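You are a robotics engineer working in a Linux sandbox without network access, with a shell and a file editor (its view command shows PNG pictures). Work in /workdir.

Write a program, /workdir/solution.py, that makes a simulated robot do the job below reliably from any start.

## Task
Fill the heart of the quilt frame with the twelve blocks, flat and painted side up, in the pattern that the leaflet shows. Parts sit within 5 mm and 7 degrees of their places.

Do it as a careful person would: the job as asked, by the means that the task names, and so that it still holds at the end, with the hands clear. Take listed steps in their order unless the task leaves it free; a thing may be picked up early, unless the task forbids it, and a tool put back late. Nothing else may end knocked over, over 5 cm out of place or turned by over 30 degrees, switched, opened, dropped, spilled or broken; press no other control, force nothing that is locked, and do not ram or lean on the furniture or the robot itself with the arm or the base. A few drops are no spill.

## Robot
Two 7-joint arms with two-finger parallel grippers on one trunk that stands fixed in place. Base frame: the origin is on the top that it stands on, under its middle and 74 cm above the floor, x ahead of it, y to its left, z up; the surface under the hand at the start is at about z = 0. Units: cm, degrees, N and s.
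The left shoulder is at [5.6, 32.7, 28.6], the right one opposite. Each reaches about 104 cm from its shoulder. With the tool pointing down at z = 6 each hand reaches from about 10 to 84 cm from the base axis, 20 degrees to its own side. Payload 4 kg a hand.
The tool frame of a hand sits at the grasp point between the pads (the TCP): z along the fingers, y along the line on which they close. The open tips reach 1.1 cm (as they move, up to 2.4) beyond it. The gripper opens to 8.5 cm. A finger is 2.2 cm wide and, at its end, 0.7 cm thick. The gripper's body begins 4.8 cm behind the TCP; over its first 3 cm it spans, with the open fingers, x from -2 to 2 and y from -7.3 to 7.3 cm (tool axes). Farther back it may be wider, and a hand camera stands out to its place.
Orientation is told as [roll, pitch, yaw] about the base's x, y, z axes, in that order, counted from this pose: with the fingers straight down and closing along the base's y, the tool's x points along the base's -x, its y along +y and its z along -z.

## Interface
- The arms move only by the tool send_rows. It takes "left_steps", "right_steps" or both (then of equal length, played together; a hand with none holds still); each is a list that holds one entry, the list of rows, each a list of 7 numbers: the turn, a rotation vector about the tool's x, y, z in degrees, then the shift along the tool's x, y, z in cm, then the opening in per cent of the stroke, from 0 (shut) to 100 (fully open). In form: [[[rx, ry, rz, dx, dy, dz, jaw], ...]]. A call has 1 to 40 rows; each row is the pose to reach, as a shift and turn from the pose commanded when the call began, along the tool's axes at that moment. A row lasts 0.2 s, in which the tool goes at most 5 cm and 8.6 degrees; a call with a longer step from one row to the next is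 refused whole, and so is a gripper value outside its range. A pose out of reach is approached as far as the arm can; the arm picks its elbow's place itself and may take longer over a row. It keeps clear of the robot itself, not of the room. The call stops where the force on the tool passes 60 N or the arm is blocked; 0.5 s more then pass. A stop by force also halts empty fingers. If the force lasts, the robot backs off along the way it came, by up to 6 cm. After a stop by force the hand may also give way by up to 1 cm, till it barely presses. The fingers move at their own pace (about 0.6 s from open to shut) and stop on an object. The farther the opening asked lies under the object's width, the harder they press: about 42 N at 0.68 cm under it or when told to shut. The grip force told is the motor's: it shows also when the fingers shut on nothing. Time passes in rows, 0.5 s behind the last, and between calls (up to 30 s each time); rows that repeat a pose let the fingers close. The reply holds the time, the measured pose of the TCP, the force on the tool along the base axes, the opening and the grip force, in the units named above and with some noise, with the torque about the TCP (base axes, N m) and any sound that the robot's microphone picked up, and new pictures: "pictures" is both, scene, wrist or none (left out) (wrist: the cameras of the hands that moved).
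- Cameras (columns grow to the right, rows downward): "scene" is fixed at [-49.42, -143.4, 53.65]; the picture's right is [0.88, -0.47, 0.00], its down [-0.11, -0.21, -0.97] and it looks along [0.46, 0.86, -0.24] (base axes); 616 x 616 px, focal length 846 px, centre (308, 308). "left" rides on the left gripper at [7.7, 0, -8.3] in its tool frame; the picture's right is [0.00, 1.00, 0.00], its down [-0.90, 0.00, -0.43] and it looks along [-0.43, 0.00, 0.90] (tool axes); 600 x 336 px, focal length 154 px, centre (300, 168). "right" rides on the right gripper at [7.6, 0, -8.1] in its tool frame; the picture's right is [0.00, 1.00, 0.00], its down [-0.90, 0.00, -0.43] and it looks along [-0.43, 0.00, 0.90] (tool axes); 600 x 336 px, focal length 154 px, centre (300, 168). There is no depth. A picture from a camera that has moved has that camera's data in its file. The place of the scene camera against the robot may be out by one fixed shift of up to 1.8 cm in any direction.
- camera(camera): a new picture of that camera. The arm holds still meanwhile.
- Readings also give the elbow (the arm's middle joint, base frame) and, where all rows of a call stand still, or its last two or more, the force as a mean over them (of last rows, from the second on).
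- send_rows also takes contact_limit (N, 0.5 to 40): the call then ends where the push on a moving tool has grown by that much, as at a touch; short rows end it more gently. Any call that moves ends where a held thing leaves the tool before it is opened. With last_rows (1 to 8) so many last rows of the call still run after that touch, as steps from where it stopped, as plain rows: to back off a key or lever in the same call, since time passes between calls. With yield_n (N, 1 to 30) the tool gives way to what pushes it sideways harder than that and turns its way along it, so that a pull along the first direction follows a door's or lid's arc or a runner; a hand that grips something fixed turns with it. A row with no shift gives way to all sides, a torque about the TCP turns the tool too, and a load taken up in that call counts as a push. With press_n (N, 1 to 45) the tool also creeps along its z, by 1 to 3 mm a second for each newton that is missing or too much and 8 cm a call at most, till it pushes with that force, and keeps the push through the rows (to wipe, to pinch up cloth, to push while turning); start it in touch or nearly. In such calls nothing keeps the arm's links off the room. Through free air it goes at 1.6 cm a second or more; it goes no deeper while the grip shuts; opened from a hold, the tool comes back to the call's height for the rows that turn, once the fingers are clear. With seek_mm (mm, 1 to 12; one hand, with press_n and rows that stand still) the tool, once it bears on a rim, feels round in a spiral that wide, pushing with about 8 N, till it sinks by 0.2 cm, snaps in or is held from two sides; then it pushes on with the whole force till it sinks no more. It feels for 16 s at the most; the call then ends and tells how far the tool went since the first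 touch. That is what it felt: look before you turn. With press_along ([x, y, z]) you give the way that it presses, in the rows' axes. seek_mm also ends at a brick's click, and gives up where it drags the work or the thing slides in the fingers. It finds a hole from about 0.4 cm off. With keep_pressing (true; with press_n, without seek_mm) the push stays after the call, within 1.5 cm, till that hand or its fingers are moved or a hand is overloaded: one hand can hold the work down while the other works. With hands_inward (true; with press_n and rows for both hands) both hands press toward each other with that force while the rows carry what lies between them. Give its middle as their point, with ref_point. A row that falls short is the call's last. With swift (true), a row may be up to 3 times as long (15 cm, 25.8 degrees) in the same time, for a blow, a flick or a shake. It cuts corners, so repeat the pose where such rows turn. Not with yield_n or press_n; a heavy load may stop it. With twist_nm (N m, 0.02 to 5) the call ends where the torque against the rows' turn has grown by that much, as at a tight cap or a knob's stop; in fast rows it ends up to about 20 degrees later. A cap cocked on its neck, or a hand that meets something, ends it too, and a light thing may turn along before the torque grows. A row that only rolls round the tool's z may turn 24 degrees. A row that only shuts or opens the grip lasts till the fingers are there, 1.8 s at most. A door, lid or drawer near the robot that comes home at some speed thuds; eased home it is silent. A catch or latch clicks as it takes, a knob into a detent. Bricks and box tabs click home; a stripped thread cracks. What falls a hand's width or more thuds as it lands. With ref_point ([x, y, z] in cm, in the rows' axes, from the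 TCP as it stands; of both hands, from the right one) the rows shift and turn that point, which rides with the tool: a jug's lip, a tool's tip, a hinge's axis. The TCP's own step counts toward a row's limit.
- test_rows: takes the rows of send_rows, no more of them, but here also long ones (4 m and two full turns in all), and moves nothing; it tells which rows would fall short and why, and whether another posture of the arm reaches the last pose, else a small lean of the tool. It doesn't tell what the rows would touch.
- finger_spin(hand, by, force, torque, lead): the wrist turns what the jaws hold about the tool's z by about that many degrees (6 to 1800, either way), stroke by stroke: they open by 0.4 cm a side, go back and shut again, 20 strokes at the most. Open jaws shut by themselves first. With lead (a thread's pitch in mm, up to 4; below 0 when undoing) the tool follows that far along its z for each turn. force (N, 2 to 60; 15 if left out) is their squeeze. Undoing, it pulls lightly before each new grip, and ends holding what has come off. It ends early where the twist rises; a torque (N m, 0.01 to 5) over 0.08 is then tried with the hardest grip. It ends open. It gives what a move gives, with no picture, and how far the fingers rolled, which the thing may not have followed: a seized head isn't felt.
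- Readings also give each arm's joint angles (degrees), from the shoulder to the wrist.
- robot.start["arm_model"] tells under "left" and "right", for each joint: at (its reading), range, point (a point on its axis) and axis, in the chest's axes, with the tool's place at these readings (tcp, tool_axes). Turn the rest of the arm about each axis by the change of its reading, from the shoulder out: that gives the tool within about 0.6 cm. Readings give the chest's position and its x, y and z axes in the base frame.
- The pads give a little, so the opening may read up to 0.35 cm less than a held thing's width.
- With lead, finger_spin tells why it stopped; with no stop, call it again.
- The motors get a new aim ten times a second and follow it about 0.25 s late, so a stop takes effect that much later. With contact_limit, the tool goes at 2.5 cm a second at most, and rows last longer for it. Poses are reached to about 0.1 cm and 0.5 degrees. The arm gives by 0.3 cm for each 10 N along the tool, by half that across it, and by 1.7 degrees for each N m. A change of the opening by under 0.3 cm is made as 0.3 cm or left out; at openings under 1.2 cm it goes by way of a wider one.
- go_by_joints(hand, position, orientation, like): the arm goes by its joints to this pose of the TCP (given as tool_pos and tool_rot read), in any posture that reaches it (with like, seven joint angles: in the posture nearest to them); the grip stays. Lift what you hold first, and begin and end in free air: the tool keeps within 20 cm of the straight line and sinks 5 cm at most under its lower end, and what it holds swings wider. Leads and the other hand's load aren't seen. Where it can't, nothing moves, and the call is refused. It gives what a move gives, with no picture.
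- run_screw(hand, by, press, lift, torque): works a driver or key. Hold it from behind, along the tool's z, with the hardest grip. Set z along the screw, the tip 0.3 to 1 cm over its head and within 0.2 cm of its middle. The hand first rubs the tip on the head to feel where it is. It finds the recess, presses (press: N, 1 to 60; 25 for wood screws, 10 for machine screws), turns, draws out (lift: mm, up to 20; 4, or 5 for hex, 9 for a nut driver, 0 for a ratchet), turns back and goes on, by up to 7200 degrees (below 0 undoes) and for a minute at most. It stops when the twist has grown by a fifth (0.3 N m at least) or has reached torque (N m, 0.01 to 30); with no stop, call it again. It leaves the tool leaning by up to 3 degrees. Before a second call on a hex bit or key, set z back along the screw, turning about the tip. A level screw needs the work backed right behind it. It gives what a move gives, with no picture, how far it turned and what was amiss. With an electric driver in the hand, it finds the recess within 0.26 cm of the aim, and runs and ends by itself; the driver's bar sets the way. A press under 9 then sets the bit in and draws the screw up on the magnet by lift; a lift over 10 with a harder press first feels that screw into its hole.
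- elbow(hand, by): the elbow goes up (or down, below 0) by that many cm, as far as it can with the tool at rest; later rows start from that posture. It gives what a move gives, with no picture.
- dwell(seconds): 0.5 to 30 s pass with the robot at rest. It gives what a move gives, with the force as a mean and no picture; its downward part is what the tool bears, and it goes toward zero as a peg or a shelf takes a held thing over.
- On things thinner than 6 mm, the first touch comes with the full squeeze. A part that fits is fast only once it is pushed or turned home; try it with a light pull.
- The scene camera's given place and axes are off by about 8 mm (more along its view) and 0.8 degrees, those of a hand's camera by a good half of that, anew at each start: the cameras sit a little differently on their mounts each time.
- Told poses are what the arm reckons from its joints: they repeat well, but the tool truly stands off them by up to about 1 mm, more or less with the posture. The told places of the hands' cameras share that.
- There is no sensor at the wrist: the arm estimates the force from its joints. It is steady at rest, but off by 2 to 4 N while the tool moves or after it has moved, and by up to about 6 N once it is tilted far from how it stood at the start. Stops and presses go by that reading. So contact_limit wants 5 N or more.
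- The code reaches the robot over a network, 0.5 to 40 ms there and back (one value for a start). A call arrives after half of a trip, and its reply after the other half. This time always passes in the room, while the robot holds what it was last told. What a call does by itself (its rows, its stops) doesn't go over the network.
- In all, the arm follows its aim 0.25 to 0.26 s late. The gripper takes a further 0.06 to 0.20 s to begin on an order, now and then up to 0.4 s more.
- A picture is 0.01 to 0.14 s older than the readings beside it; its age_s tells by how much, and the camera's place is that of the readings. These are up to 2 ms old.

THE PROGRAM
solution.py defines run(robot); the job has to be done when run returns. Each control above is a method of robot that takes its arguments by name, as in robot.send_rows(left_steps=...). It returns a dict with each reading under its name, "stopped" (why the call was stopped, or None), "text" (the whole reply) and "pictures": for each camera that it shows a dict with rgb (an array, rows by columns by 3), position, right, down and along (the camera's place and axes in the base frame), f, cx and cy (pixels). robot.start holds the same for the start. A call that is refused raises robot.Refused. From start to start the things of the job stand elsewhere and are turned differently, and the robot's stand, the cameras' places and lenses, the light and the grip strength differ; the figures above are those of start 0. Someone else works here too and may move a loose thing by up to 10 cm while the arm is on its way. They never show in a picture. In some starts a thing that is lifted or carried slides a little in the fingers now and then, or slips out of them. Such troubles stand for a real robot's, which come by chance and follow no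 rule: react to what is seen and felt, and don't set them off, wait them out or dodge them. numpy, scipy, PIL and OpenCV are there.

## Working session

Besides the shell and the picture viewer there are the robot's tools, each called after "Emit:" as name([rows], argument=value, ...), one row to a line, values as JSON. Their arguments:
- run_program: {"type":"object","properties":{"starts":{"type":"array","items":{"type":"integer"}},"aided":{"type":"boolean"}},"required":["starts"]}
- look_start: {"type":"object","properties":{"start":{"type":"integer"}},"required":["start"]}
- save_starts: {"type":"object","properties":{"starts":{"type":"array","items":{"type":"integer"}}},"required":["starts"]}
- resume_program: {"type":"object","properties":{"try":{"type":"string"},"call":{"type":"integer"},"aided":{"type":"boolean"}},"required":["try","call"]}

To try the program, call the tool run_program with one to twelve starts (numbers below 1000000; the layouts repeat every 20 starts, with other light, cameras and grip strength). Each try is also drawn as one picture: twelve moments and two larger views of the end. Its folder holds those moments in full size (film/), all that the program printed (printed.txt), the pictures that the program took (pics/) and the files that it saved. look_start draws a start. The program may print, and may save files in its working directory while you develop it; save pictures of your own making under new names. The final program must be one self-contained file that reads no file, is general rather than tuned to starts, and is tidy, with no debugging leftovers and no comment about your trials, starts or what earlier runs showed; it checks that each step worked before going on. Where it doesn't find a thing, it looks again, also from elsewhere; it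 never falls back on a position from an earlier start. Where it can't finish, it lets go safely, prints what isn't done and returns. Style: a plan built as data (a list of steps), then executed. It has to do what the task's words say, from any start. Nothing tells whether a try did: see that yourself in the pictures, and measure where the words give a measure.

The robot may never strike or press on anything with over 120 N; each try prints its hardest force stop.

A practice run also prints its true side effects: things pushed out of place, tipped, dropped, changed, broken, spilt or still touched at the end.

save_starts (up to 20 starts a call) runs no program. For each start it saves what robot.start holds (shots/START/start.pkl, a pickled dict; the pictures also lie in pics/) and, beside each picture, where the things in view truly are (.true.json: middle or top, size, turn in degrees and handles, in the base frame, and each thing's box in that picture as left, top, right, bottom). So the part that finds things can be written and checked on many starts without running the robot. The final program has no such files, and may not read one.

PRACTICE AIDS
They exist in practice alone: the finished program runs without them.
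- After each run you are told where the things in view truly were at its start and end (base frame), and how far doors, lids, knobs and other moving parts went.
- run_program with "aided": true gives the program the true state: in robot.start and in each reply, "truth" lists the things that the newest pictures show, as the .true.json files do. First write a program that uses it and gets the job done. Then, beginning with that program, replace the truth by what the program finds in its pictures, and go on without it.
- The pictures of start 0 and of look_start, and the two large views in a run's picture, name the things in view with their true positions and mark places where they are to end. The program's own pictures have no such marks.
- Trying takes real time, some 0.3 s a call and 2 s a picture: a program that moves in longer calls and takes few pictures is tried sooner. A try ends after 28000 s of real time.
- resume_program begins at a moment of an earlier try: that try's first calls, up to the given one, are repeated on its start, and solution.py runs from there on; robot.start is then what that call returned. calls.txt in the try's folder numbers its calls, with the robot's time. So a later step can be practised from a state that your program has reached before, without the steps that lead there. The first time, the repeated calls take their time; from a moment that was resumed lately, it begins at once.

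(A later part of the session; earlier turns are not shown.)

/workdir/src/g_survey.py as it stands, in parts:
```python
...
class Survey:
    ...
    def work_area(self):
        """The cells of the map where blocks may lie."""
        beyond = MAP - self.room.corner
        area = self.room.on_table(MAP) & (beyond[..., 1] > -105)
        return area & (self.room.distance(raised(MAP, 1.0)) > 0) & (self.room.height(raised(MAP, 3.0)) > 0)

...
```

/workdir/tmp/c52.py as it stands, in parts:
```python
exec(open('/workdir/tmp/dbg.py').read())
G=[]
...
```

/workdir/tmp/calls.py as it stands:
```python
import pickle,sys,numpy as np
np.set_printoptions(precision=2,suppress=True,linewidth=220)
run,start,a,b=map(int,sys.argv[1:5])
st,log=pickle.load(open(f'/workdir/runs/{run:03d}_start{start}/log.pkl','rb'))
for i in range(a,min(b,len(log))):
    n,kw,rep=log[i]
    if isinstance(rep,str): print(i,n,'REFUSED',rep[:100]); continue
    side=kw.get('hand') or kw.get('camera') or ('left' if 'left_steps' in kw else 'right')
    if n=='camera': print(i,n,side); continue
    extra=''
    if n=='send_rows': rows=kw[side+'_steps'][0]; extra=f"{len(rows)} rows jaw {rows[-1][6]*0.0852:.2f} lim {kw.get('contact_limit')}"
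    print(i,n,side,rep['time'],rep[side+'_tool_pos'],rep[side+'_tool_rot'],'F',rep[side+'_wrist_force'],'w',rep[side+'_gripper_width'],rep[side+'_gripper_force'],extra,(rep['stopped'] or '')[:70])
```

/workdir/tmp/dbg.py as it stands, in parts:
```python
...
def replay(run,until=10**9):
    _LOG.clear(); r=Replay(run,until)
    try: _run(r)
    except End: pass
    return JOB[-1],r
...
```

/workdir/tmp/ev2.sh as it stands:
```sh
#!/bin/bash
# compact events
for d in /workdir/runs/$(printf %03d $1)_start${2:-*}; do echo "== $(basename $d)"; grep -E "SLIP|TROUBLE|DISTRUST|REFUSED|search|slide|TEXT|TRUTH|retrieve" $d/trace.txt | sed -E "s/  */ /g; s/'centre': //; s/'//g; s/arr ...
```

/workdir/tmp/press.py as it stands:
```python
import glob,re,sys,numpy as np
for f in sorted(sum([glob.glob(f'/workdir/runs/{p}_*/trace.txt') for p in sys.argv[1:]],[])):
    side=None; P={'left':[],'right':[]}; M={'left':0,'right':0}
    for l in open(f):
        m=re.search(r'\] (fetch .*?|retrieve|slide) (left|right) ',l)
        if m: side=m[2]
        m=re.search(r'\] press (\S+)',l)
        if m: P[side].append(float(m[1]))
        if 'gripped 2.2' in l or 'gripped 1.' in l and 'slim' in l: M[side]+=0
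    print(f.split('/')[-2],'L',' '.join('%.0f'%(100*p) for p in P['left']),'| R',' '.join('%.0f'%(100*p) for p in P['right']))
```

View /workdir/tmp/a.png

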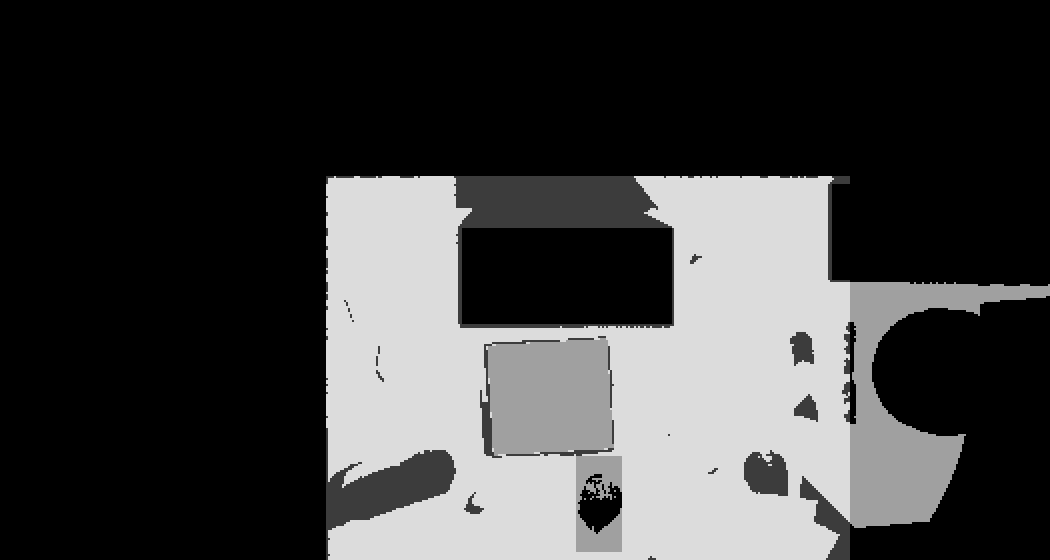

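Emit:
run_program(starts=[50,70,60,61,62,63])

```text
start 50: the program ran to its end; ended at 1011 s after 474 calls; force stops 0; side effects: none; picture: runs/028_start50/film.png
truly, at the start (base frame, cm): quilt frame middle [20.5, 9.7, 1.8], turned -87.0 degrees; pink long wedge block middle [36.3, -32.4, 0.9], turned 166.0 degrees; pink long wedge block middle [1.9, 49.9, 0.9], turned -16.0 degrees; teal wide slant block middle [36.1, 46.6, 0.9], turned -117.0 degrees; teal wide slant block middle [12.7, -7.3, 0.9], turned 170.0 degrees; red short wedge block middle [29.3, -17.5, 0.9], turned 106.0 degrees; red short wedge block middle [1.6, 22.7, 0.9], turned -21.0 degrees; pink slim slant block middle [14.3, -15.8, 0.9], turned 120.0 degrees; pink slim slant block middle [27.0, 43.1, 0.9], turned -11.0 degrees; red square block middle [21.2, 26.6, 0.9], turned -86.0 degrees; white square block middle [7.2, -21.8, 0.9], turned 121.0 degrees; white square block middle [29.8, 35.3, 0.9], turned 160.0 degrees; red square block middle [46.1, -20.2, 0.9], turned 38.0 degrees; leaflet middle [44.3, 6.5, 13.3], turned -90.0 degrees
truly, at the end (base frame, cm): quilt frame middle [20.5, 9.7, 1.8], turned -87.0 degrees; pink long wedge block middle [18.2, 6.0, 3.5], turned -42.0 degrees; pink long wedge block middle [17.9, 13.3, 3.5], turned -132.0 degrees; teal wide slant block middle [23.7, 14.5, 3.5], turned -42.0 degrees; teal wide slant block middle [24.2, 5.4, 3.5], turned -132.0 degrees; red short wedge block middle [24.8, 18.4, 3.5], turned -42.0 degrees; red short wedge block middle [25.5, 1.7, 3.5], turned -132.0 degrees; pink slim slant block middle [27.4, 13.7, 3.5], turned -87.0 degrees; pink slim slant block middle [27.7, 6.5, 3.5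], turned -87.0 degrees; red square block middle [19.1, 9.7, 3.5], turned -132.0 degrees; white square block middle [21.4, 12.2, 3.5], turned -42.0 degrees; white square block middle [21.5, 7.4, 3.5], turned 48.0 degrees; red square block middle [23.8, 10.0, 3.5], turned 48.0 degrees; white arrow shaft middle [25.8, -49.0, 1.2], turned 0.0 degrees; white arrow feather middle [30.0, -40.1, 0.5], turned 8.0 degrees; round sign middle [25.8, -66.5, 2.1], turned -90.0 degrees
Setback: the pink long wedge block has left the fingers.
Setback: the right arm refuses a move: it found no way there; nothing moved.
All twelve blocks lie in the heart.
cpu 62

start 70: the program ran to its end; ended at 1007 s after 464 calls; force stops 0; side effects: none; picture: runs/028_start70/film.png
truly, at the start (base frame, cm): quilt frame middle [20.5, 9.7, 1.8], turned -87.0 degrees; pink long wedge block middle [36.3, -32.4, 0.9], turned 166.0 degrees; pink long wedge block middle [1.9, 49.9, 0.9], turned -16.0 degrees; teal wide slant block middle [36.1, 46.6, 0.9], turned -117.0 degrees; teal wide slant block middle [12.7, -7.3, 0.9], turned 170.0 degrees; red short wedge block middle [29.3, -17.5, 0.9], turned 106.0 degrees; red short wedge block middle [1.6, 22.7, 0.9], turned -21.0 degrees; pink slim slant block middle [14.3, -15.8, 0.9], turned 120.0 degrees; pink slim slant block middle [27.1, 43.1, 0.9], turned -11.0 degrees; red square block middle [21.2, 26.6, 0.9], turned -86.0 degrees; white square block middle [7.2, -21.8, 0.9], turned 121.0 degrees; white square block middle [29.9, 35.3, 0.9], turned 160.0 degrees; red square block middle [46.1, -20.3, 0.9], turned 38.0 degrees; leaflet middle [44.3, 6.5, 13.3], turned -90.0 degrees
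truly, at the end (base frame, cm): quilt frame middle [20.5, 9.7, 1.8], turned -87.0 degrees; pink long wedge block middle [18.2, 5.9, 3.5], turned -42.0 degrees; pink long wedge block middle [17.7, 13.1, 3.5], turned -132.0 degrees; teal wide slant block middle [23.6, 14.5, 3.5], turned -42.0 degrees; teal wide slant block middle [24.2, 5.3, 3.5], turned -132.0 degrees; red short wedge block middle [24.6, 18.2, 3.5], turned -42.0 degrees; red short wedge block middle [25.6, 1.6, 3.5], turned -131.0 degrees; pink slim slant block middle [27.2, 13.8, 3.5], turned -87.0 degrees; pink slim slant block middle [27.7, 6.5, 3.5], turned -86.0 degrees; red square block middle [19.2, 9.6, 3.5], turned -132.0 degrees; white square block middle [21.4, 12.1, 3.5], turned -42.0 degrees; white square block middle [21.6, 7.4, 3.5], turned 48.0 degrees; red square block middle [23.9, 9.9, 3.5], turned 48.0 degrees; white arrow shaft middle [25.8, -49.0, 1.2], turned 0.0 degrees; white arrow feather middle [30.0, -40.1, 0.5], turned 8.0 degrees; round sign middle [25.8, -66.5, 2.1], turned -90.0 degrees
Setback: the right arm refuses a move: it found no way there; nothing moved.
All twelve blocks lie in the heart.
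cpu 52

start 60: the program ran to its end; ended at 827 s after 424 calls; force stops 0; side effects: none; picture: runs/028_start60/film.png
truly, at the start (base frame, cm): quilt frame middle [36.8, 2.9, 1.8], turned -88.0 degrees; pink long wedge block middle [40.2, -15.9, 0.9], turned 13.0 degrees; pink long wedge block middle [34.0, 22.7, 0.9], turned 159.0 degrees; teal wide slant block middle [52.4, 36.6, 0.9], turned 41.0 degrees; teal wide slant block middle [26.5, -18.8, 0.9], turned -70.0 degrees; red short wedge block middle [37.1, -23.8, 0.9], turned -27.0 degrees; red short wedge block middle [29.7, 34.6, 0.9], turned -95.0 degrees; pink slim slant block middle [55.4, -27.1, 0.9], turned -117.0 degrees; pink slim slant block middle [33.0, 45.0, 0.9], turned 167.0 degrees; red square block middle [15.7, 27.3, 0.9], turned 93.0 degrees; white square block middle [17.5, -33.8, 0.9], turned -64.0 degrees; white square block middle [20.0, 36.5, 0.9], turned -176.0 degrees; red square block middle [39.5, -38.6, 0.9], turned 79.0 degrees; leaflet middle [63.2, 5.5, 13.3], turned -90.0 degrees
truly, at the end (base frame, cm): quilt frame middle [36.8, 2.9, 1.8], turned -88.0 degrees; pink long wedge block middle [34.5, -0.7, 3.5], turned -44.0 degrees; pink long wedge block middle [34.3, 6.5, 3.5], turned -133.0 degrees; teal wide slant block middle [40.2, 7.7, 3.5], turned -43.0 degrees; teal wide slant block middle [40.4, -1.7, 3.5], turned 47.0 degrees; red short wedge block middle [41.2, 11.3, 3.5], turned -42.0 degrees; red short wedge block middle [41.8, -5.4, 3.5], turned -133.0 degrees; pink slim slant block middle [43.8, 6.9, 3.5], turned -88.0 degrees; pink slim slant block middle [44.1, -0.6, 3.5], turned 93.0 degrees; red square block middle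 [40.3, 3.0, 3.5], turned 137.0 degrees; white square block middle [38.0, 0.5, 3.5], turned -133.0 degrees; white square block middle [37.9, 5.3, 3.5], turned 47.0 degrees; red square block middle [35.6, 2.9, 3.5], turned 137.0 degrees; white arrow shaft middle [35.8, -54.0, 1.2], turned 0.0 degrees; white arrow feather middle [40.0, -45.1, 0.5], turned 8.0 degrees; brown arrow head middle [28.9, -46.3, 0.5], turned -15.0 degrees
Setback: the red short wedge block has left the fingers.
All twelve blocks lie in the heart.
cpu 32

start 61: the program ran to its end; ended at 760 s after 407 calls; force stops 0; side effects: none; picture: runs/028_start61/film.png
truly, at the start (base frame, cm): quilt frame middle [39.6, 3.1, 1.8], turned 92.0 degrees; pink long wedge block middle [36.7, -14.7, 0.9], turned 17.0 degrees; pink long wedge block middle [43.5, 25.8, 0.9], turned 6.0 degrees; teal wide slant block middle [34.3, 35.7, 0.9], turned 3.0 degrees; teal wide slant block middle [18.0, -36.6, 0.9], turned -10.0 degrees; red short wedge block middle [37.0, -31.5, 0.9], turned -86.0 degrees; red short wedge block middle [25.3, 25.8, 0.9], turned -157.0 degrees; pink slim slant block middle [23.7, -15.8, 0.9], turned 84.0 degrees; pink slim slant block middle [51.0, 35.2, 0.9], turned 167.0 degrees; white square block middle [30.0, -23.9, 0.9], turned -135.0 degrees; white square block middle [58.5, 38.9, 0.9], turned -79.0 degrees; red square block middle [42.8, -23.4, 0.9], turned -157.0 degrees; leaflet middle [62.9, 3.7, 13.3], turned -91.0 degrees
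truly, at the end (base frame, cm): quilt frame middle [39.6, 3.1, 1.8], turned 92.0 degrees; pink long wedge block middle [42.3, -0.4, 3.5], turned 47.0 degrees; pink long wedge block middle [41.9, 6.7, 3.5], turned 137.0 degrees; teal wide slant block middle [36.4, -1.8, 3.5], turned 137.0 degrees; teal wide slant block middle [36.0, 7.6, 3.5], turned -133.0 degrees; red short wedge block middle [35.3, -5.4, 3.5], turned 137.0 degrees; red short wedge block middle [34.7, 11.1, 3.5], turned 47.0 degrees; pink slim slant block middle [32.7, -0.8, 3.5], turned 91.0 degrees; pink slim slant block middle [32.3, 6.4, 3.5], turned 93.0 degrees; red square block middle [36.2, 2.9, 3.5], turned 137.0 degrees; white square block middle [38.5, 5.4, 3.5], turned -133.0 degrees; white square block middle [38.7, 0.7, 3.5], turned -133.0 degrees; red square block middle [40.9, 3.1, 3.5], turned -133.0 degrees; white arrow shaft middle [35.8, -54.0, 1.2], turned 0.0 degrees; white arrow feather middle [40.0, -45.1, 0.5], turned 8.0 degrees; brown arrow head middle [28.9, -46.3, 0.5], turned -15.0 degrees
Setback: the red square block has left the fingers.
All twelve blocks lie in the heart.
cpu 36

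start 62: the program ran to its end; ended at 793 s after 415 calls; force stops 0; side effects: none; picture: runs/028_start62/film.png
truly, at the start (base frame, cm): quilt frame middle [24.6, 2.3, 1.8], turned 79.0 degrees; pink long wedge block middle [41.9, -24.7, 0.9], turned 90.0 degrees; pink long wedge block middle [41.8, 24.1, 0.9], turned 144.0 degrees; teal wide slant block middle [45.9, 42.1, 0.9], turned -112.0 degrees; teal wide slant block middle [16.0, -36.9, 0.9], turned 92.0 degrees; red short wedge block middle [32.8, -34.3, 0.9], turned 171.0 degrees; red short wedge block middle [25.6, 25.4, 0.9], turned 76.0 degrees; pink slim slant block middle [31.7, -18.7, 0.9], turned 24.0 degrees; pink slim slant block middle [56.4, 34.6, 0.9], turned 22.0 degrees; red square block middle [17.1, 35.1, 0.9], turned 112.0 degrees; white square block middle [49.3, -18.5, 0.9], turned 29.0 degrees; white square block middle [25.0, 35.4, 0.9], turned -98.0 degrees; red square block middle [33.0, -27.4, 0.9], turned -65.0 degrees; leaflet middle [61.6, 7.9, 13.3], turned -89.0 degrees
truly, at the end (base frame, cm): quilt frame middle [24.6, 2.3, 1.8], turned 79.0 degrees; pink long wedge block middle [27.8, 5.3, 3.5], turned 124.0 degrees; pink long wedge block middle [26.3, -1.7, 3.5], turned 34.0 degrees; teal wide slant block middle [20.3, -1.8, 3.5], turned -57.0 degrees; teal wide slant block middle [22.2, 7.6, 3.5], turned -146.0 degrees; red short wedge block middle [18.4, -5.0, 3.5], turned 123.0 degrees; red short wedge block middle [21.6, 11.4, 3.5], turned 34.0 degrees; pink slim slant block middle [17.0, 0.0, 3.5], turned 78.0 degrees; pink slim slant block middle [18.2, 7.1, 3.5], turned -100.0 degrees; red square block middle [21.2, 2.9,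 3.5], turned -56.0 degrees; white square block middle [24.1, 4.8, 3.5], turned 124.0 degrees; white square block middle [23.0, 0.1, 3.5], turned 123.0 degrees; red square block middle [25.9, 2.0, 3.5], turned -56.0 degrees; white arrow shaft middle [35.8, -54.0, 1.2], turned 0.0 degrees; white arrow feather middle [40.0, -45.1, 0.5], turned 8.0 degrees; brown arrow head middle [28.9, -46.3, 0.5], turned -15.0 degrees
Setback: the red square block has left the fingers.
All twelve blocks lie in the heart.
cpu 43

start 63: the program ran to its end; ended at 877 s after 446 calls; force stops 0; side effects: none; picture: runs/028_start63/film.png
truly, at the start (base frame, cm): quilt frame middle [34.8, 5.6, 1.8], turned -100.0 degrees; pink long wedge block middle [41.3, -18.1, 0.9], turned 75.0 degrees; pink long wedge block middle [40.7, 23.7, 0.9], turned 176.0 degrees; teal wide slant block middle [41.8, 40.6, 0.9], turned 22.0 degrees; teal wide slant block middle [27.1, -16.0, 0.9], turned 176.0 degrees; red short wedge block middle [49.7, -26.3, 0.9], turned -41.0 degrees; red short wedge block middle [26.2, 28.9, 0.9], turned -124.0 degrees; pink slim slant block middle [22.3, -30.6, 0.9], turned -16.0 degrees; pink slim slant block middle [39.7, 32.3, 0.9], turned -93.0 degrees; red square block middle [14.6, 21.2, 0.9], turned 47.0 degrees; white square block middle [39.7, -34.5, 0.9], turned 74.0 degrees; white square block middle [17.0, 42.7, 0.9], turned -111.0 degrees; red square block middle [21.2, -22.7, 0.9], turned -34.0 degrees; leaflet middle [61.7, 1.9, 13.3], turned -92.0 degrees
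truly, at the end (base frame, cm): quilt frame middle [34.8, 5.6, 1.8], turned -100.0 degrees; pink long wedge block middle [31.7, 2.5, 3.5], turned -55.0 degrees; pink long wedge block middle [32.9, 9.6, 3.5], turned -144.0 degrees; teal wide slant block middle [38.9, 9.8, 3.5], turned -54.0 degrees; teal wide slant block middle [37.4, 0.5, 3.5], turned -144.0 degrees; red short wedge block middle [40.7, 13.1, 3.5], turned -54.0 degrees; red short wedge block middle [38.1, -3.4, 3.5], turned -145.0 degrees; pink slim slant block middle [42.3, 8.0, 3.5], turned 81.0 degrees; pink slim slant block middle [41.0, 1.0, 3.5], turned -99.0 degrees; red square block middle [33.6, 5.9, 3.5], turned 36.0 degrees; white square block middle [35.5, 3.2, 3.5], turned 126.0 degrees; white square block middle [36.2, 7.9, 3.5], turned -144.0 degrees; red square block middle [38.2, 5.1, 3.5], turned 36.0 degrees; white arrow shaft middle [35.8, -54.0, 1.2], turned 0.0 degrees; white arrow feather middle [40.0, -45.1, 0.5], turned 8.0 degrees; brown arrow head middle [28.9, -46.3, 0.5], turned -15.0 degrees
Setback: the white square block has left the fingers.
Setback: the white square block has left the fingers.
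All twelve blocks lie in the heart.
cpu 51
```

```bash
cd /workdir && W=130 bash tmp/ev2.sh 28; for d in runs/028_start*; do echo "== $d"; grep -B4 -E "held thing left" $d/trace.txt | grep -E "gripped|held thing|gauge" | sed -E 's/ +/ /g' | cut -c1-90;  grep -E "clear" $d/trace.txt | tr '\n' ' '; done; python3 tmp/press.py 028
```

```text
== 028_start50
[17] search 12 [ 58.8 -11.2]
[21] search 12 [59.6 13.6]
[47] retrieve right width 3.2 lean 12 to [ 37.6 -29.2 5. 0. 0. 0. ] cost 36
[92] slide left [ 1.84 49.84 1.81] [ 3.91 -2.07 -0. ] [12.12 -7. 0. ] lean 55
[339] slide right [ 0.84 22.71 1.79] [0. 0. 0.] [-5.66 -5.66 0. ] lean 12
[352] REFUSED go_by_joints it found no way there; nothing moved
[354] REFUSED go_by_joints it found no way there; nothing moved
[356] REFUSED go_by_joints it found no way there; nothing moved
[358] REFUSED go_by_joints it found no way there; nothing moved
== 028_start60
[147] slide left [15.14 43.56 1.8 ] [0. 0. 0.] [ 7. -12.12 0. ] lean 40
[351] slide left [32.98 45.13 1.83] [0. 0. 0.] [ 7. -12.12 0. ] lean 25
== 028_start61
[386] DISTRUST right pink long wedge
[394] slide left [42.29 6.84 4.39] [0. 0. 0.] [-0.32 -0.06 0. ] lean 0
== 028_start62
[348] slide left [56.27 34.34 1.82] [0. 0. 0.] [-13.52 -3.62 0. ] lean 12
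== 028_start63
[14] search 11 [ 4.8 -43.6]
[17] search 11 [ 2.4 36.4]
[21] search 11 [ 2. -27.6]
[24] REFUSED go_by_joints it found no way there; nothing moved
[26] REFUSED go_by_joints it found no way there; nothing moved
[27] REFUSED go_by_joints it found no way there; nothing moved
[29] REFUSED go_by_joints it found no way there; nothing moved
[34] search 11 [ 70. -21.6]
[38] search 11 [73.2 -1.2]
[41] search 11 [ 39.2 -46.8]
[43] search 11 [73.2 20. ]
[154] retrieve right width 3.2 lean 45 to [ 40. -15.6 5. 0. 0. 45. ] cost 161
[189] slide right [36.86 3.65 4.37] [0. 0. 0.] [-1.19 -0.52 0. ] lean 0
== 028_start70
[17] search 12 [59.2 -9.6]
[21] search 12 [59.2 13.2]
[25] search 12 [ 2.8 -42.8]
[29] search 12 [ 2. 41.6]
[33] search 12 [60. 28.4]
[72] slide left [ 1.54 49.68 1.81] [ 3.9 -2.08 -0. ] [12.12 -7. 0. ] lean 55
[108] REFUSED go_by_joints it found no way there; nothing moved
[324] slide right [ 0.89 22.72 1.79] [0. 0. 0.] [-5.66 -5.66 0. ] lean 12
[337] REFUSED go_by_joints it found no way there; nothing moved
[339] REFUSED go_by_joints it found no way there; nothing moved
[341] REFUSED go_by_joints it found no way there; nothing moved
[343] REFUSED go_by_joints it found no way there; nothing moved
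== runs/028_start50
[32] gauge right -0.04 lean 0 [ 36.48 -32.26]
[38] gripped 3.31 [-0.01 0.05 0.03 0. -0.2 0.05]
[41] STOPPED go_by_joints stopped (right hand): the held thing left the tool; the commande
[47]    clear 1.00 [108]    clear 1.00 == runs/028_start60
[308] gauge right -0.02 lean 0 [ 37.66 -24.23]
[314] gripped 3.33 [ 0.07 0.01 -0.02 -0. 0.1 -0.17]
[315] STOPPED send_rows stopped in row 4 (right hand): the held thing left the tool; the c
== runs/028_start61
[160] gauge right -0.01 lean 20 [ 8.61 23.73]
[166] gripped 3.31 [ 0.04 -0.06 0.02 0.05 -0.1 0.15]
[168] STOPPED go_by_joints stopped (right hand): the held thing left the tool; the command
[392]    clear 1.00 == runs/028_start62
[170] gripped 3.33 [ 0.04 -0.09 -0.02 -0.09 -0.3 -0.37]
[174] STOPPED send_rows stopped in row 9 (left hand): the held thing left the tool; the co
== runs/028_start63
[147] STOPPED send_rows stopped in row 3 (right hand): the held thing left the tool; the c
[148] STOPPED go_by_joints stopped (right hand): the held thing left the tool; the command
[181] STOPPED send_rows stopped in row 2 (right hand): the held thing left the tool; the c
[154]    clear 1.00 [187]    clear 1.00 == runs/028_start70
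[88]    clear 1.00 028_start50 L -3 -3 0 -2 1 -4 2 -3 1 -12 -0 -10 | R 4 -1 -5 -0 -7 5 -5 3 -7 -0 -9 3 -4 -8 -4 -6
028_start60 L -1 -5 1 0 -6 2 -6 -1 -6 -3 1 -8 | R 2 -7 -0 -3 -1 -5 -82 -0 -4 0 -0 0 -1 -3 -1 -6
028_start61 L -1 -7 -4 2 0 4 -0 1 0 4 2 -2 2 -4 | R -1 -6 1 -8 1 -1 -4 -1 -2 -5 -2 -6 1 -4
028_start62 L -0 -6 -3 -3 -1 -4 -0 -0 -1 -2 -1 -2 2 -2 -0 -1 | R -1 -4 1 -5 1 -5 -1 -0 -3 2 -2
028_start63 L 2 -5 -11 -6 -11 1 -9 0 -2 -3 -5 | R -3 -6 -1 -7 1 -5 1 1 2 -5 -1 -6 -0 -4 1 -4
028_start70 L -3 -0 0 -5 -4 -7 -0 -3 1 -3 1 -3 -0 -3 | R -1 -7 0 -5 -3 -6 -0 -5 2 1 -2 2 -4
```

```bash
cd /workdir && export OMP_NUM_THREADS=1 OPENBLAS_NUM_THREADS=1; cat > tmp/s50.py <<'EOF'
exec(open('/workdir/tmp/dbg.py').read())
for st,n in ((50,18),(70,18),(63,15),(63,44),(63,48)):
    job,r=replay((28,st),n)
    print(st,n,[(b.kind.name,b.place[:2,3].round(1).tolist(),round(b.grain,2)) for b in job.survey.loose])
    if (st,n)==(63,15):
        s=job.survey; cv2.imwrite('/workdir/tmp/a.png',cv2.resize((s.clear*160+s.work_area()*60).astype(np.uint8)[::-1,::-1],None,fx=2,fy=2,interpolation=0))
EOF
python3 tmp/s50.py | sed 's/np.float64//g'; sed -n '/^\[339\] slide/,/^\[372\]/p' runs/028_start50/trace.txt | grep -vE "laid|frame" | sed -E 's/ +/ /g' | cut -c1-170; python3 tmp/calls.py 28 50 344 366 | cut -c1-220
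```

```text
50 18 [('pink long wedge', [36.3, -32.4], (0.15)), ('red square', [46.1, -20.3], (0.22)), ('pink slim slant', [5.4, 49.1], (0.23)), ('pink slim slant', [27.3, 43.0], (0.13)), ('red short wedge', [28.7, -16.0], (0.12)), ('white square', [6.9, -21.8], (0.21)), ('white square', [30.0, 35.2], (0.12)), ('red short wedge', [0.2, 23.4], (0.21)), ('pink slim slant', [14.1, -15.7], (0.12)), ('red square', [21.3, 26.6], (0.15)), ('teal wide slant', [36.4, 46.5], (0.22)), ('teal wide slant', [12.7, -7.2], (0.12))]
70 18 [('pink long wedge', [36.2, -32.3], (0.14)), ('red square', [46.0, -20.2], (0.21)), ('pink slim slant', [4.9, 49.1], (0.22)), ('pink slim slant', [26.8, 43.1], (0.13)), ('red short wedge', [28.8, -15.9], (0.12)), ('white square', [7.1, -21.9], (0.21)), ('white square', [29.6, 35.3], (0.12)), ('red short wedge', [-0.1, 23.3], (0.2)), ('pink slim slant', [14.2, -15.7], (0.12)), ('red square', [21.0, 26.6], (0.15)), ('teal wide slant', [35.9, 46.7], (0.22)), ('teal wide slant', [12.7, -7.3], (0.12))]
63 15 [('pink slim slant', [22.3, -30.6], (0.14)), ('red square', [21.3, -22.7], (0.14)), ('teal wide slant', [27.2, -15.9], (0.16)), ('pink slim slant', [39.8, 32.3], (0.13)), ('white square', [39.8, -34.5], (0.13)), ('pink long wedge', [40.6, 23.8], (0.16)), ('red short wedge', [27.0, 30.2], (0.23)), ('pink long wedge', [41.5, -18.1], (0.13)), ('red square', [14.5, 21.1], (0.17)), ('red short wedge', [51.4, -27.3], (0.13)), ('white square', [16.8, 42.4], (0.24))]
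63 44 [('teal wide slant', [27.2, -15.9], (0.16)), ('white square', [39.8, -34.5], (0.13)), ('white square', [17.0, 42.7], (0.14)), ('pink long wedge', [41.4, -18.1], (0.17)), ('red short wedge', [51.0, -27.3], (0.17)), ('pink long wedge', [40.8, 23.7], (0.13)), ('pink slim slant', [39.9, 32.3], (0.11)), ('red square', [14.8, 21.3], (0.22)), ('red short wedge', [27.2, 30.3], (0.15)), ('pink slim slant', [22.4, -30.7], (0.15)), ('red square', [21.3, -22.8], (0.17))]
63 48 [('teal wide slant', [27.2, -15.9], (0.16)), ('white square', [39.8, -34.5], (0.13)), ('white square', [17.0, 42.7], (0.14)), ('pink long wedge', [41.4, -18.1], (0.17)), ('red short wedge', [51.0, -27.3], (0.17)), ('pink long wedge', [40.8, 23.7], (0.13)), ('pink slim slant', [39.9, 32.3], (0.11)), ('red square', [14.8, 21.3], (0.22)), ('red short wedge', [27.2, 30.3], (0.15)), ('pink slim slant', [22.4, -30.7], (0.15)), ('red square', [21.3, -22.8], (0.17)), ('teal wide slant', [41.9, 40.5], (0.11))]
[339] slide right [ 0.84 22.71 1.79] [0. 0. 0.] [-5.66 -5.66 0. ] lean 12 [ 89. 46. -21. 84. 33. 53. 86.]
[341] STOPPED send_rows stopped in row 13 (right hand): the force on the tool changed by as much as was asked; the commanded pose now lies on the row's line, as far along
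[341] press 0.03
[344] slid [-5.66 -5.41 0.03]
[350] stray red short wedge [-5.61 17.55] None
[350] fetch red short wedge right lean 0 cost 63 [ 103. 41. 0. 88. 0. 51. -124.] [ 93. 38. 50. 111. -39. 49. -154.]
[352] REFUSED go_by_joints it found no way there; nothing moved
[354] REFUSED go_by_joints it found no way there; nothing moved
[356] REFUSED go_by_joints it found no way there; nothing moved
[358] REFUSED go_by_joints it found no way there; nothing moved
[358] fetch red short wedge right lean 10 cost 68 [ 98. 39. -0. 95. -13. 43. 70.] [ 84. 29. 30. 121. -28. 27. 14.]
[360] block red short wedge [ -5.64 17.71 -21.73] off [-0.01 -0.02 -0.35] agree 1.00 42 doubt [0.02 0.01 0.36]
[363] STOPPED send_rows stopped in row 14 (right hand): the force on the tool changed by as much as was asked; the commanded pose now lies on the row's line, as far along
[363] press -0.04
[363] gauge right -0.02 lean 10 [-5.45 17.41]
[366] block red short wedge [ -5.64 17.69 -21.69] off [ 0.01 -0.01 0.05] agree 1.00 42 doubt [0.02 0.01 0.37]
[369] gripped 3.31 [ 0.01 -0.02 -0.05 0.03 0. -0.19]
[373] load [ 0.01 -0.02 -0.07 0. 1.38 -0.29] agree 0.97 31
[377] insert right red short wedge bite 0.46 height 0.54 miss [-0.04 0.01 -0.03 -0.14 0.09 -0.2 ] None
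[382] STOPPED send_rows stopped in row 13 (right hand): the force on the tool changed by as much as was asked; the commanded pose now lies on the row's line, as far along
[382] press -0.08
[385] fetch red short wedge right lean 10 cost 94 [ 46. 22. 0. 129. 15. 35. 46.] [ 63. 42. -0. 87. -13. 49. -96.]
[387] block red short wedge [ 28.94 -16. 105.58] off [ 0.03 -0.06 0.94] agree 1.00 40 doubt [0.02 0.01 0.35]
[390] STOPPED send_rows stopped in row 13 (right hand): the force on the tool changed by as much as was asked; the commanded pose now lies on the row's line, as far along
[390] press -0.04
[390] gauge right -0.01 lean 10 [ 29.48 -17.45]
[393] block red short wedge [ 28.95 -15.99 105.64] off [ 0. -0.01 0.06] agree 1.00 40 doubt [0.02 0.01 0.36]
[396] gripped 3.31 [-0.03 0.02 0.02 0.21 -0. 0.04]
[400] load [-0. -0. -0.02 -0.01 -0.39 -0.05] agree 1.00 26
[404] insert left red short wedge bite 0.53 height 0.61 miss [ 0.04 -0.02 -0.01 0.16 0.1 0.09] None
[409] STOPPED send_rows stopped in row 14 (right hand): the force on the tool changed by as much as was asked; the commanded pose now lies on the row's line, as far along
[409] press -0.06
[412] fetch pink slim slant left lean 20 cost 150 [ 25. 35. 55. 129. -20. 49. -124.] [ 59. 35. 0. 107. 11. 57. -159.]
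[415] POSTURE OFF [ 6.89 0.1 7.38 0. -0.4 0.21 0.4 ]
[418] block pink slim slant [ 27.01 43.06 168.31] off [0.02 0.04 0.17] agree 0.93 40 doubt [0.02 0.01 0.31]
[421] STOPPED send_rows stopped in row 12 (left hand): the force on the tool changed by as much as was asked; the commanded pose now lies on the row's line, as far along 
[421] press 0.01
[421] gauge left 0.01 lean 20 [26.85 43.13]
[424] block pink slim slant [ 26.99 43.08 168.55] off [ 0.02 -0.01 0.23] agree 0.95 40 doubt [0.02 0.01 0.32]
[427] gripped 2.31 [ 0.05 -0.07 0.11 0.18 0.1 0.33]
[431] load [-0.03 0.04 0.12 -0. 0.48 -0.13] agree 0.90 30
[435] insert right pink slim slant bite 0.67 height 0.75 miss [ 0.01 -0. -0.03 0.13 -0.03 0.28] None
[440] STOPPED send_rows stopped in row 14 (left hand): the force on the tool changed by as much as was asked; the commanded pose now lies on the row's line, as far along 
[440] press -0.12
[443] fetch pink slim slant left lean 10 cost 71 [ 82. 34. -0. 104. 7. 32. -27.] [ 48. 24. 0. 126. 10. 38. -149.]
[445] block pink slim slant [ 14.34 -15.74 -60.39] off [0.01 0. 0.2 ] agree 0.93 40 doubt [0.02 0.01 0.33]
[448] STOPPED send_rows stopped in row 14 (left hand): the force on the tool changed by as much as was asked; the commanded pose now lies on the row's line, as far along 
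[448] press -0.00
[448] gauge left 0.02 lean 10 [ 14.64 -16.32]
[451] block pink slim slant [ 14.34 -15.74 -60.29] off [-0.01 0. 0.1 ] agree 0.93 40 doubt [0.02 0.01 0.33]
[454] gripped 2.31 [-0.04 -0.07 -0.02 0.12 0. -0.09]
[458] load [ 0.07 0.02 -0.16 -0. -0.6 -0.46] agree 0.97 29
[462] insert left pink slim slant bite 0.39 height 0.47 miss [ 0.01 -0.02 -0. 0.01 -0.27 0.03] None
[467] STOPPED send_rows stopped in row 13 (left hand): the force on the tool changed by as much as was asked; the commanded pose now lies on the row's line, as far along 
[467] press -0.10
[473] POSTURE OFF [ 4.44 -0.13 4.44 0.08 -0.08 0.05 0.05]
344 send_rows right 772.9 [-4.41, 17.37, 5.65] [0.0, -12.1, 29.7] F [-1.3, 1.2, -1.7] w 0.0 34.3 3 rows jaw 0.00 lim None 
345 send_rows right 774.4 [-4.39, 17.4, 8.27] [0.0, -12.1, 29.6] F [-2.2, 0.6, -1.8] w 0.0 34.5 2 rows jaw 0.00 lim None 
346 go_by_joints right 779.1 [2.38, 11.58, 15.01] [0.0, 0.0, -90.1] F [-3.1, 0.4, -0.9] w 0.0 34.7  
347 camera right
348 go_by_joints right 784.8 [0.43, 17.54, 13.94] [-0.1, 0.1, 0.0] F [-1.6, 0.4, -0.8] w 0.0 34.8  
349 camera right
350 send_rows right 787.0 [0.42, 17.54, 13.96] [0.0, 0.1, -0.1] F [-1.5, 0.4, -0.8] w 4.64 0.0 4 rows jaw 4.67 lim None 
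351 go_by_joints REFUSED it found no way there; nothing moved
352 go_by_joints right 790.6 [-4.11, 17.86, 12.73] [-0.1, 0.1, -50.2] F [-1.0, 2.9, -2.7] w 4.64 0.1  
353 go_by_joints REFUSED it found no way there; nothing moved
354 go_by_joints right 792.7 [-6.41, 17.79, 12.19] [-0.1, -0.1, -75.3] F [-1.5, 0.7, -2.6] w 4.64 0.0  
355 go_by_joints REFUSED it found no way there; nothing moved
356 go_by_joints right 794.1 [-7.49, 17.73, 11.81] [-0.1, -0.1, -87.9] F [-2.5, 1.8, -1.4] w 4.64 0.0  
357 go_by_joints REFUSED it found no way there; nothing moved
358 go_by_joints right 799.4 [-5.57, 17.72, 9.45] [0.0, 10.0, -21.5] F [-2.7, 0.3, -3.2] w 4.64 0.0  
359 camera right
360 send_rows right 801.2 [-5.57, 17.72, 9.44] [0.0, 10.0, -21.5] F [-2.7, 0.2, -3.1] w 0.0 33.8 4 rows jaw 0.00 lim None 
361 send_rows right 803.5 [-5.44, 17.44, 5.34] [-0.1, 10.0, -21.5] F [-2.6, -0.3, -0.6] w 0.0 33.4 9 rows jaw 0.00 lim 8 
362 send_rows right 806.8 [-5.45, 17.41, 4.36] [0.0, 10.0, -21.5] F [-1.4, -0.3, 0.3] w 0.0 32.6 16 rows jaw 0.00 lim 8 stopped in row 14 (right hand): the force on the tool changed by as mu
363 send_rows right 808.7 [-5.61, 17.68, 9.56] [0.0, 10.0, -21.5] F [-2.5, 1.8, -0.6] w 0.0 33.5 7 rows jaw 0.00 lim None 
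364 send_rows right 810.4 [-5.58, 17.71, 9.45] [0.0, 10.0, -21.5] F [-1.8, 1.3, -0.8] w 4.64 0.1 4 rows jaw 4.67 lim None 
365 camera right
```

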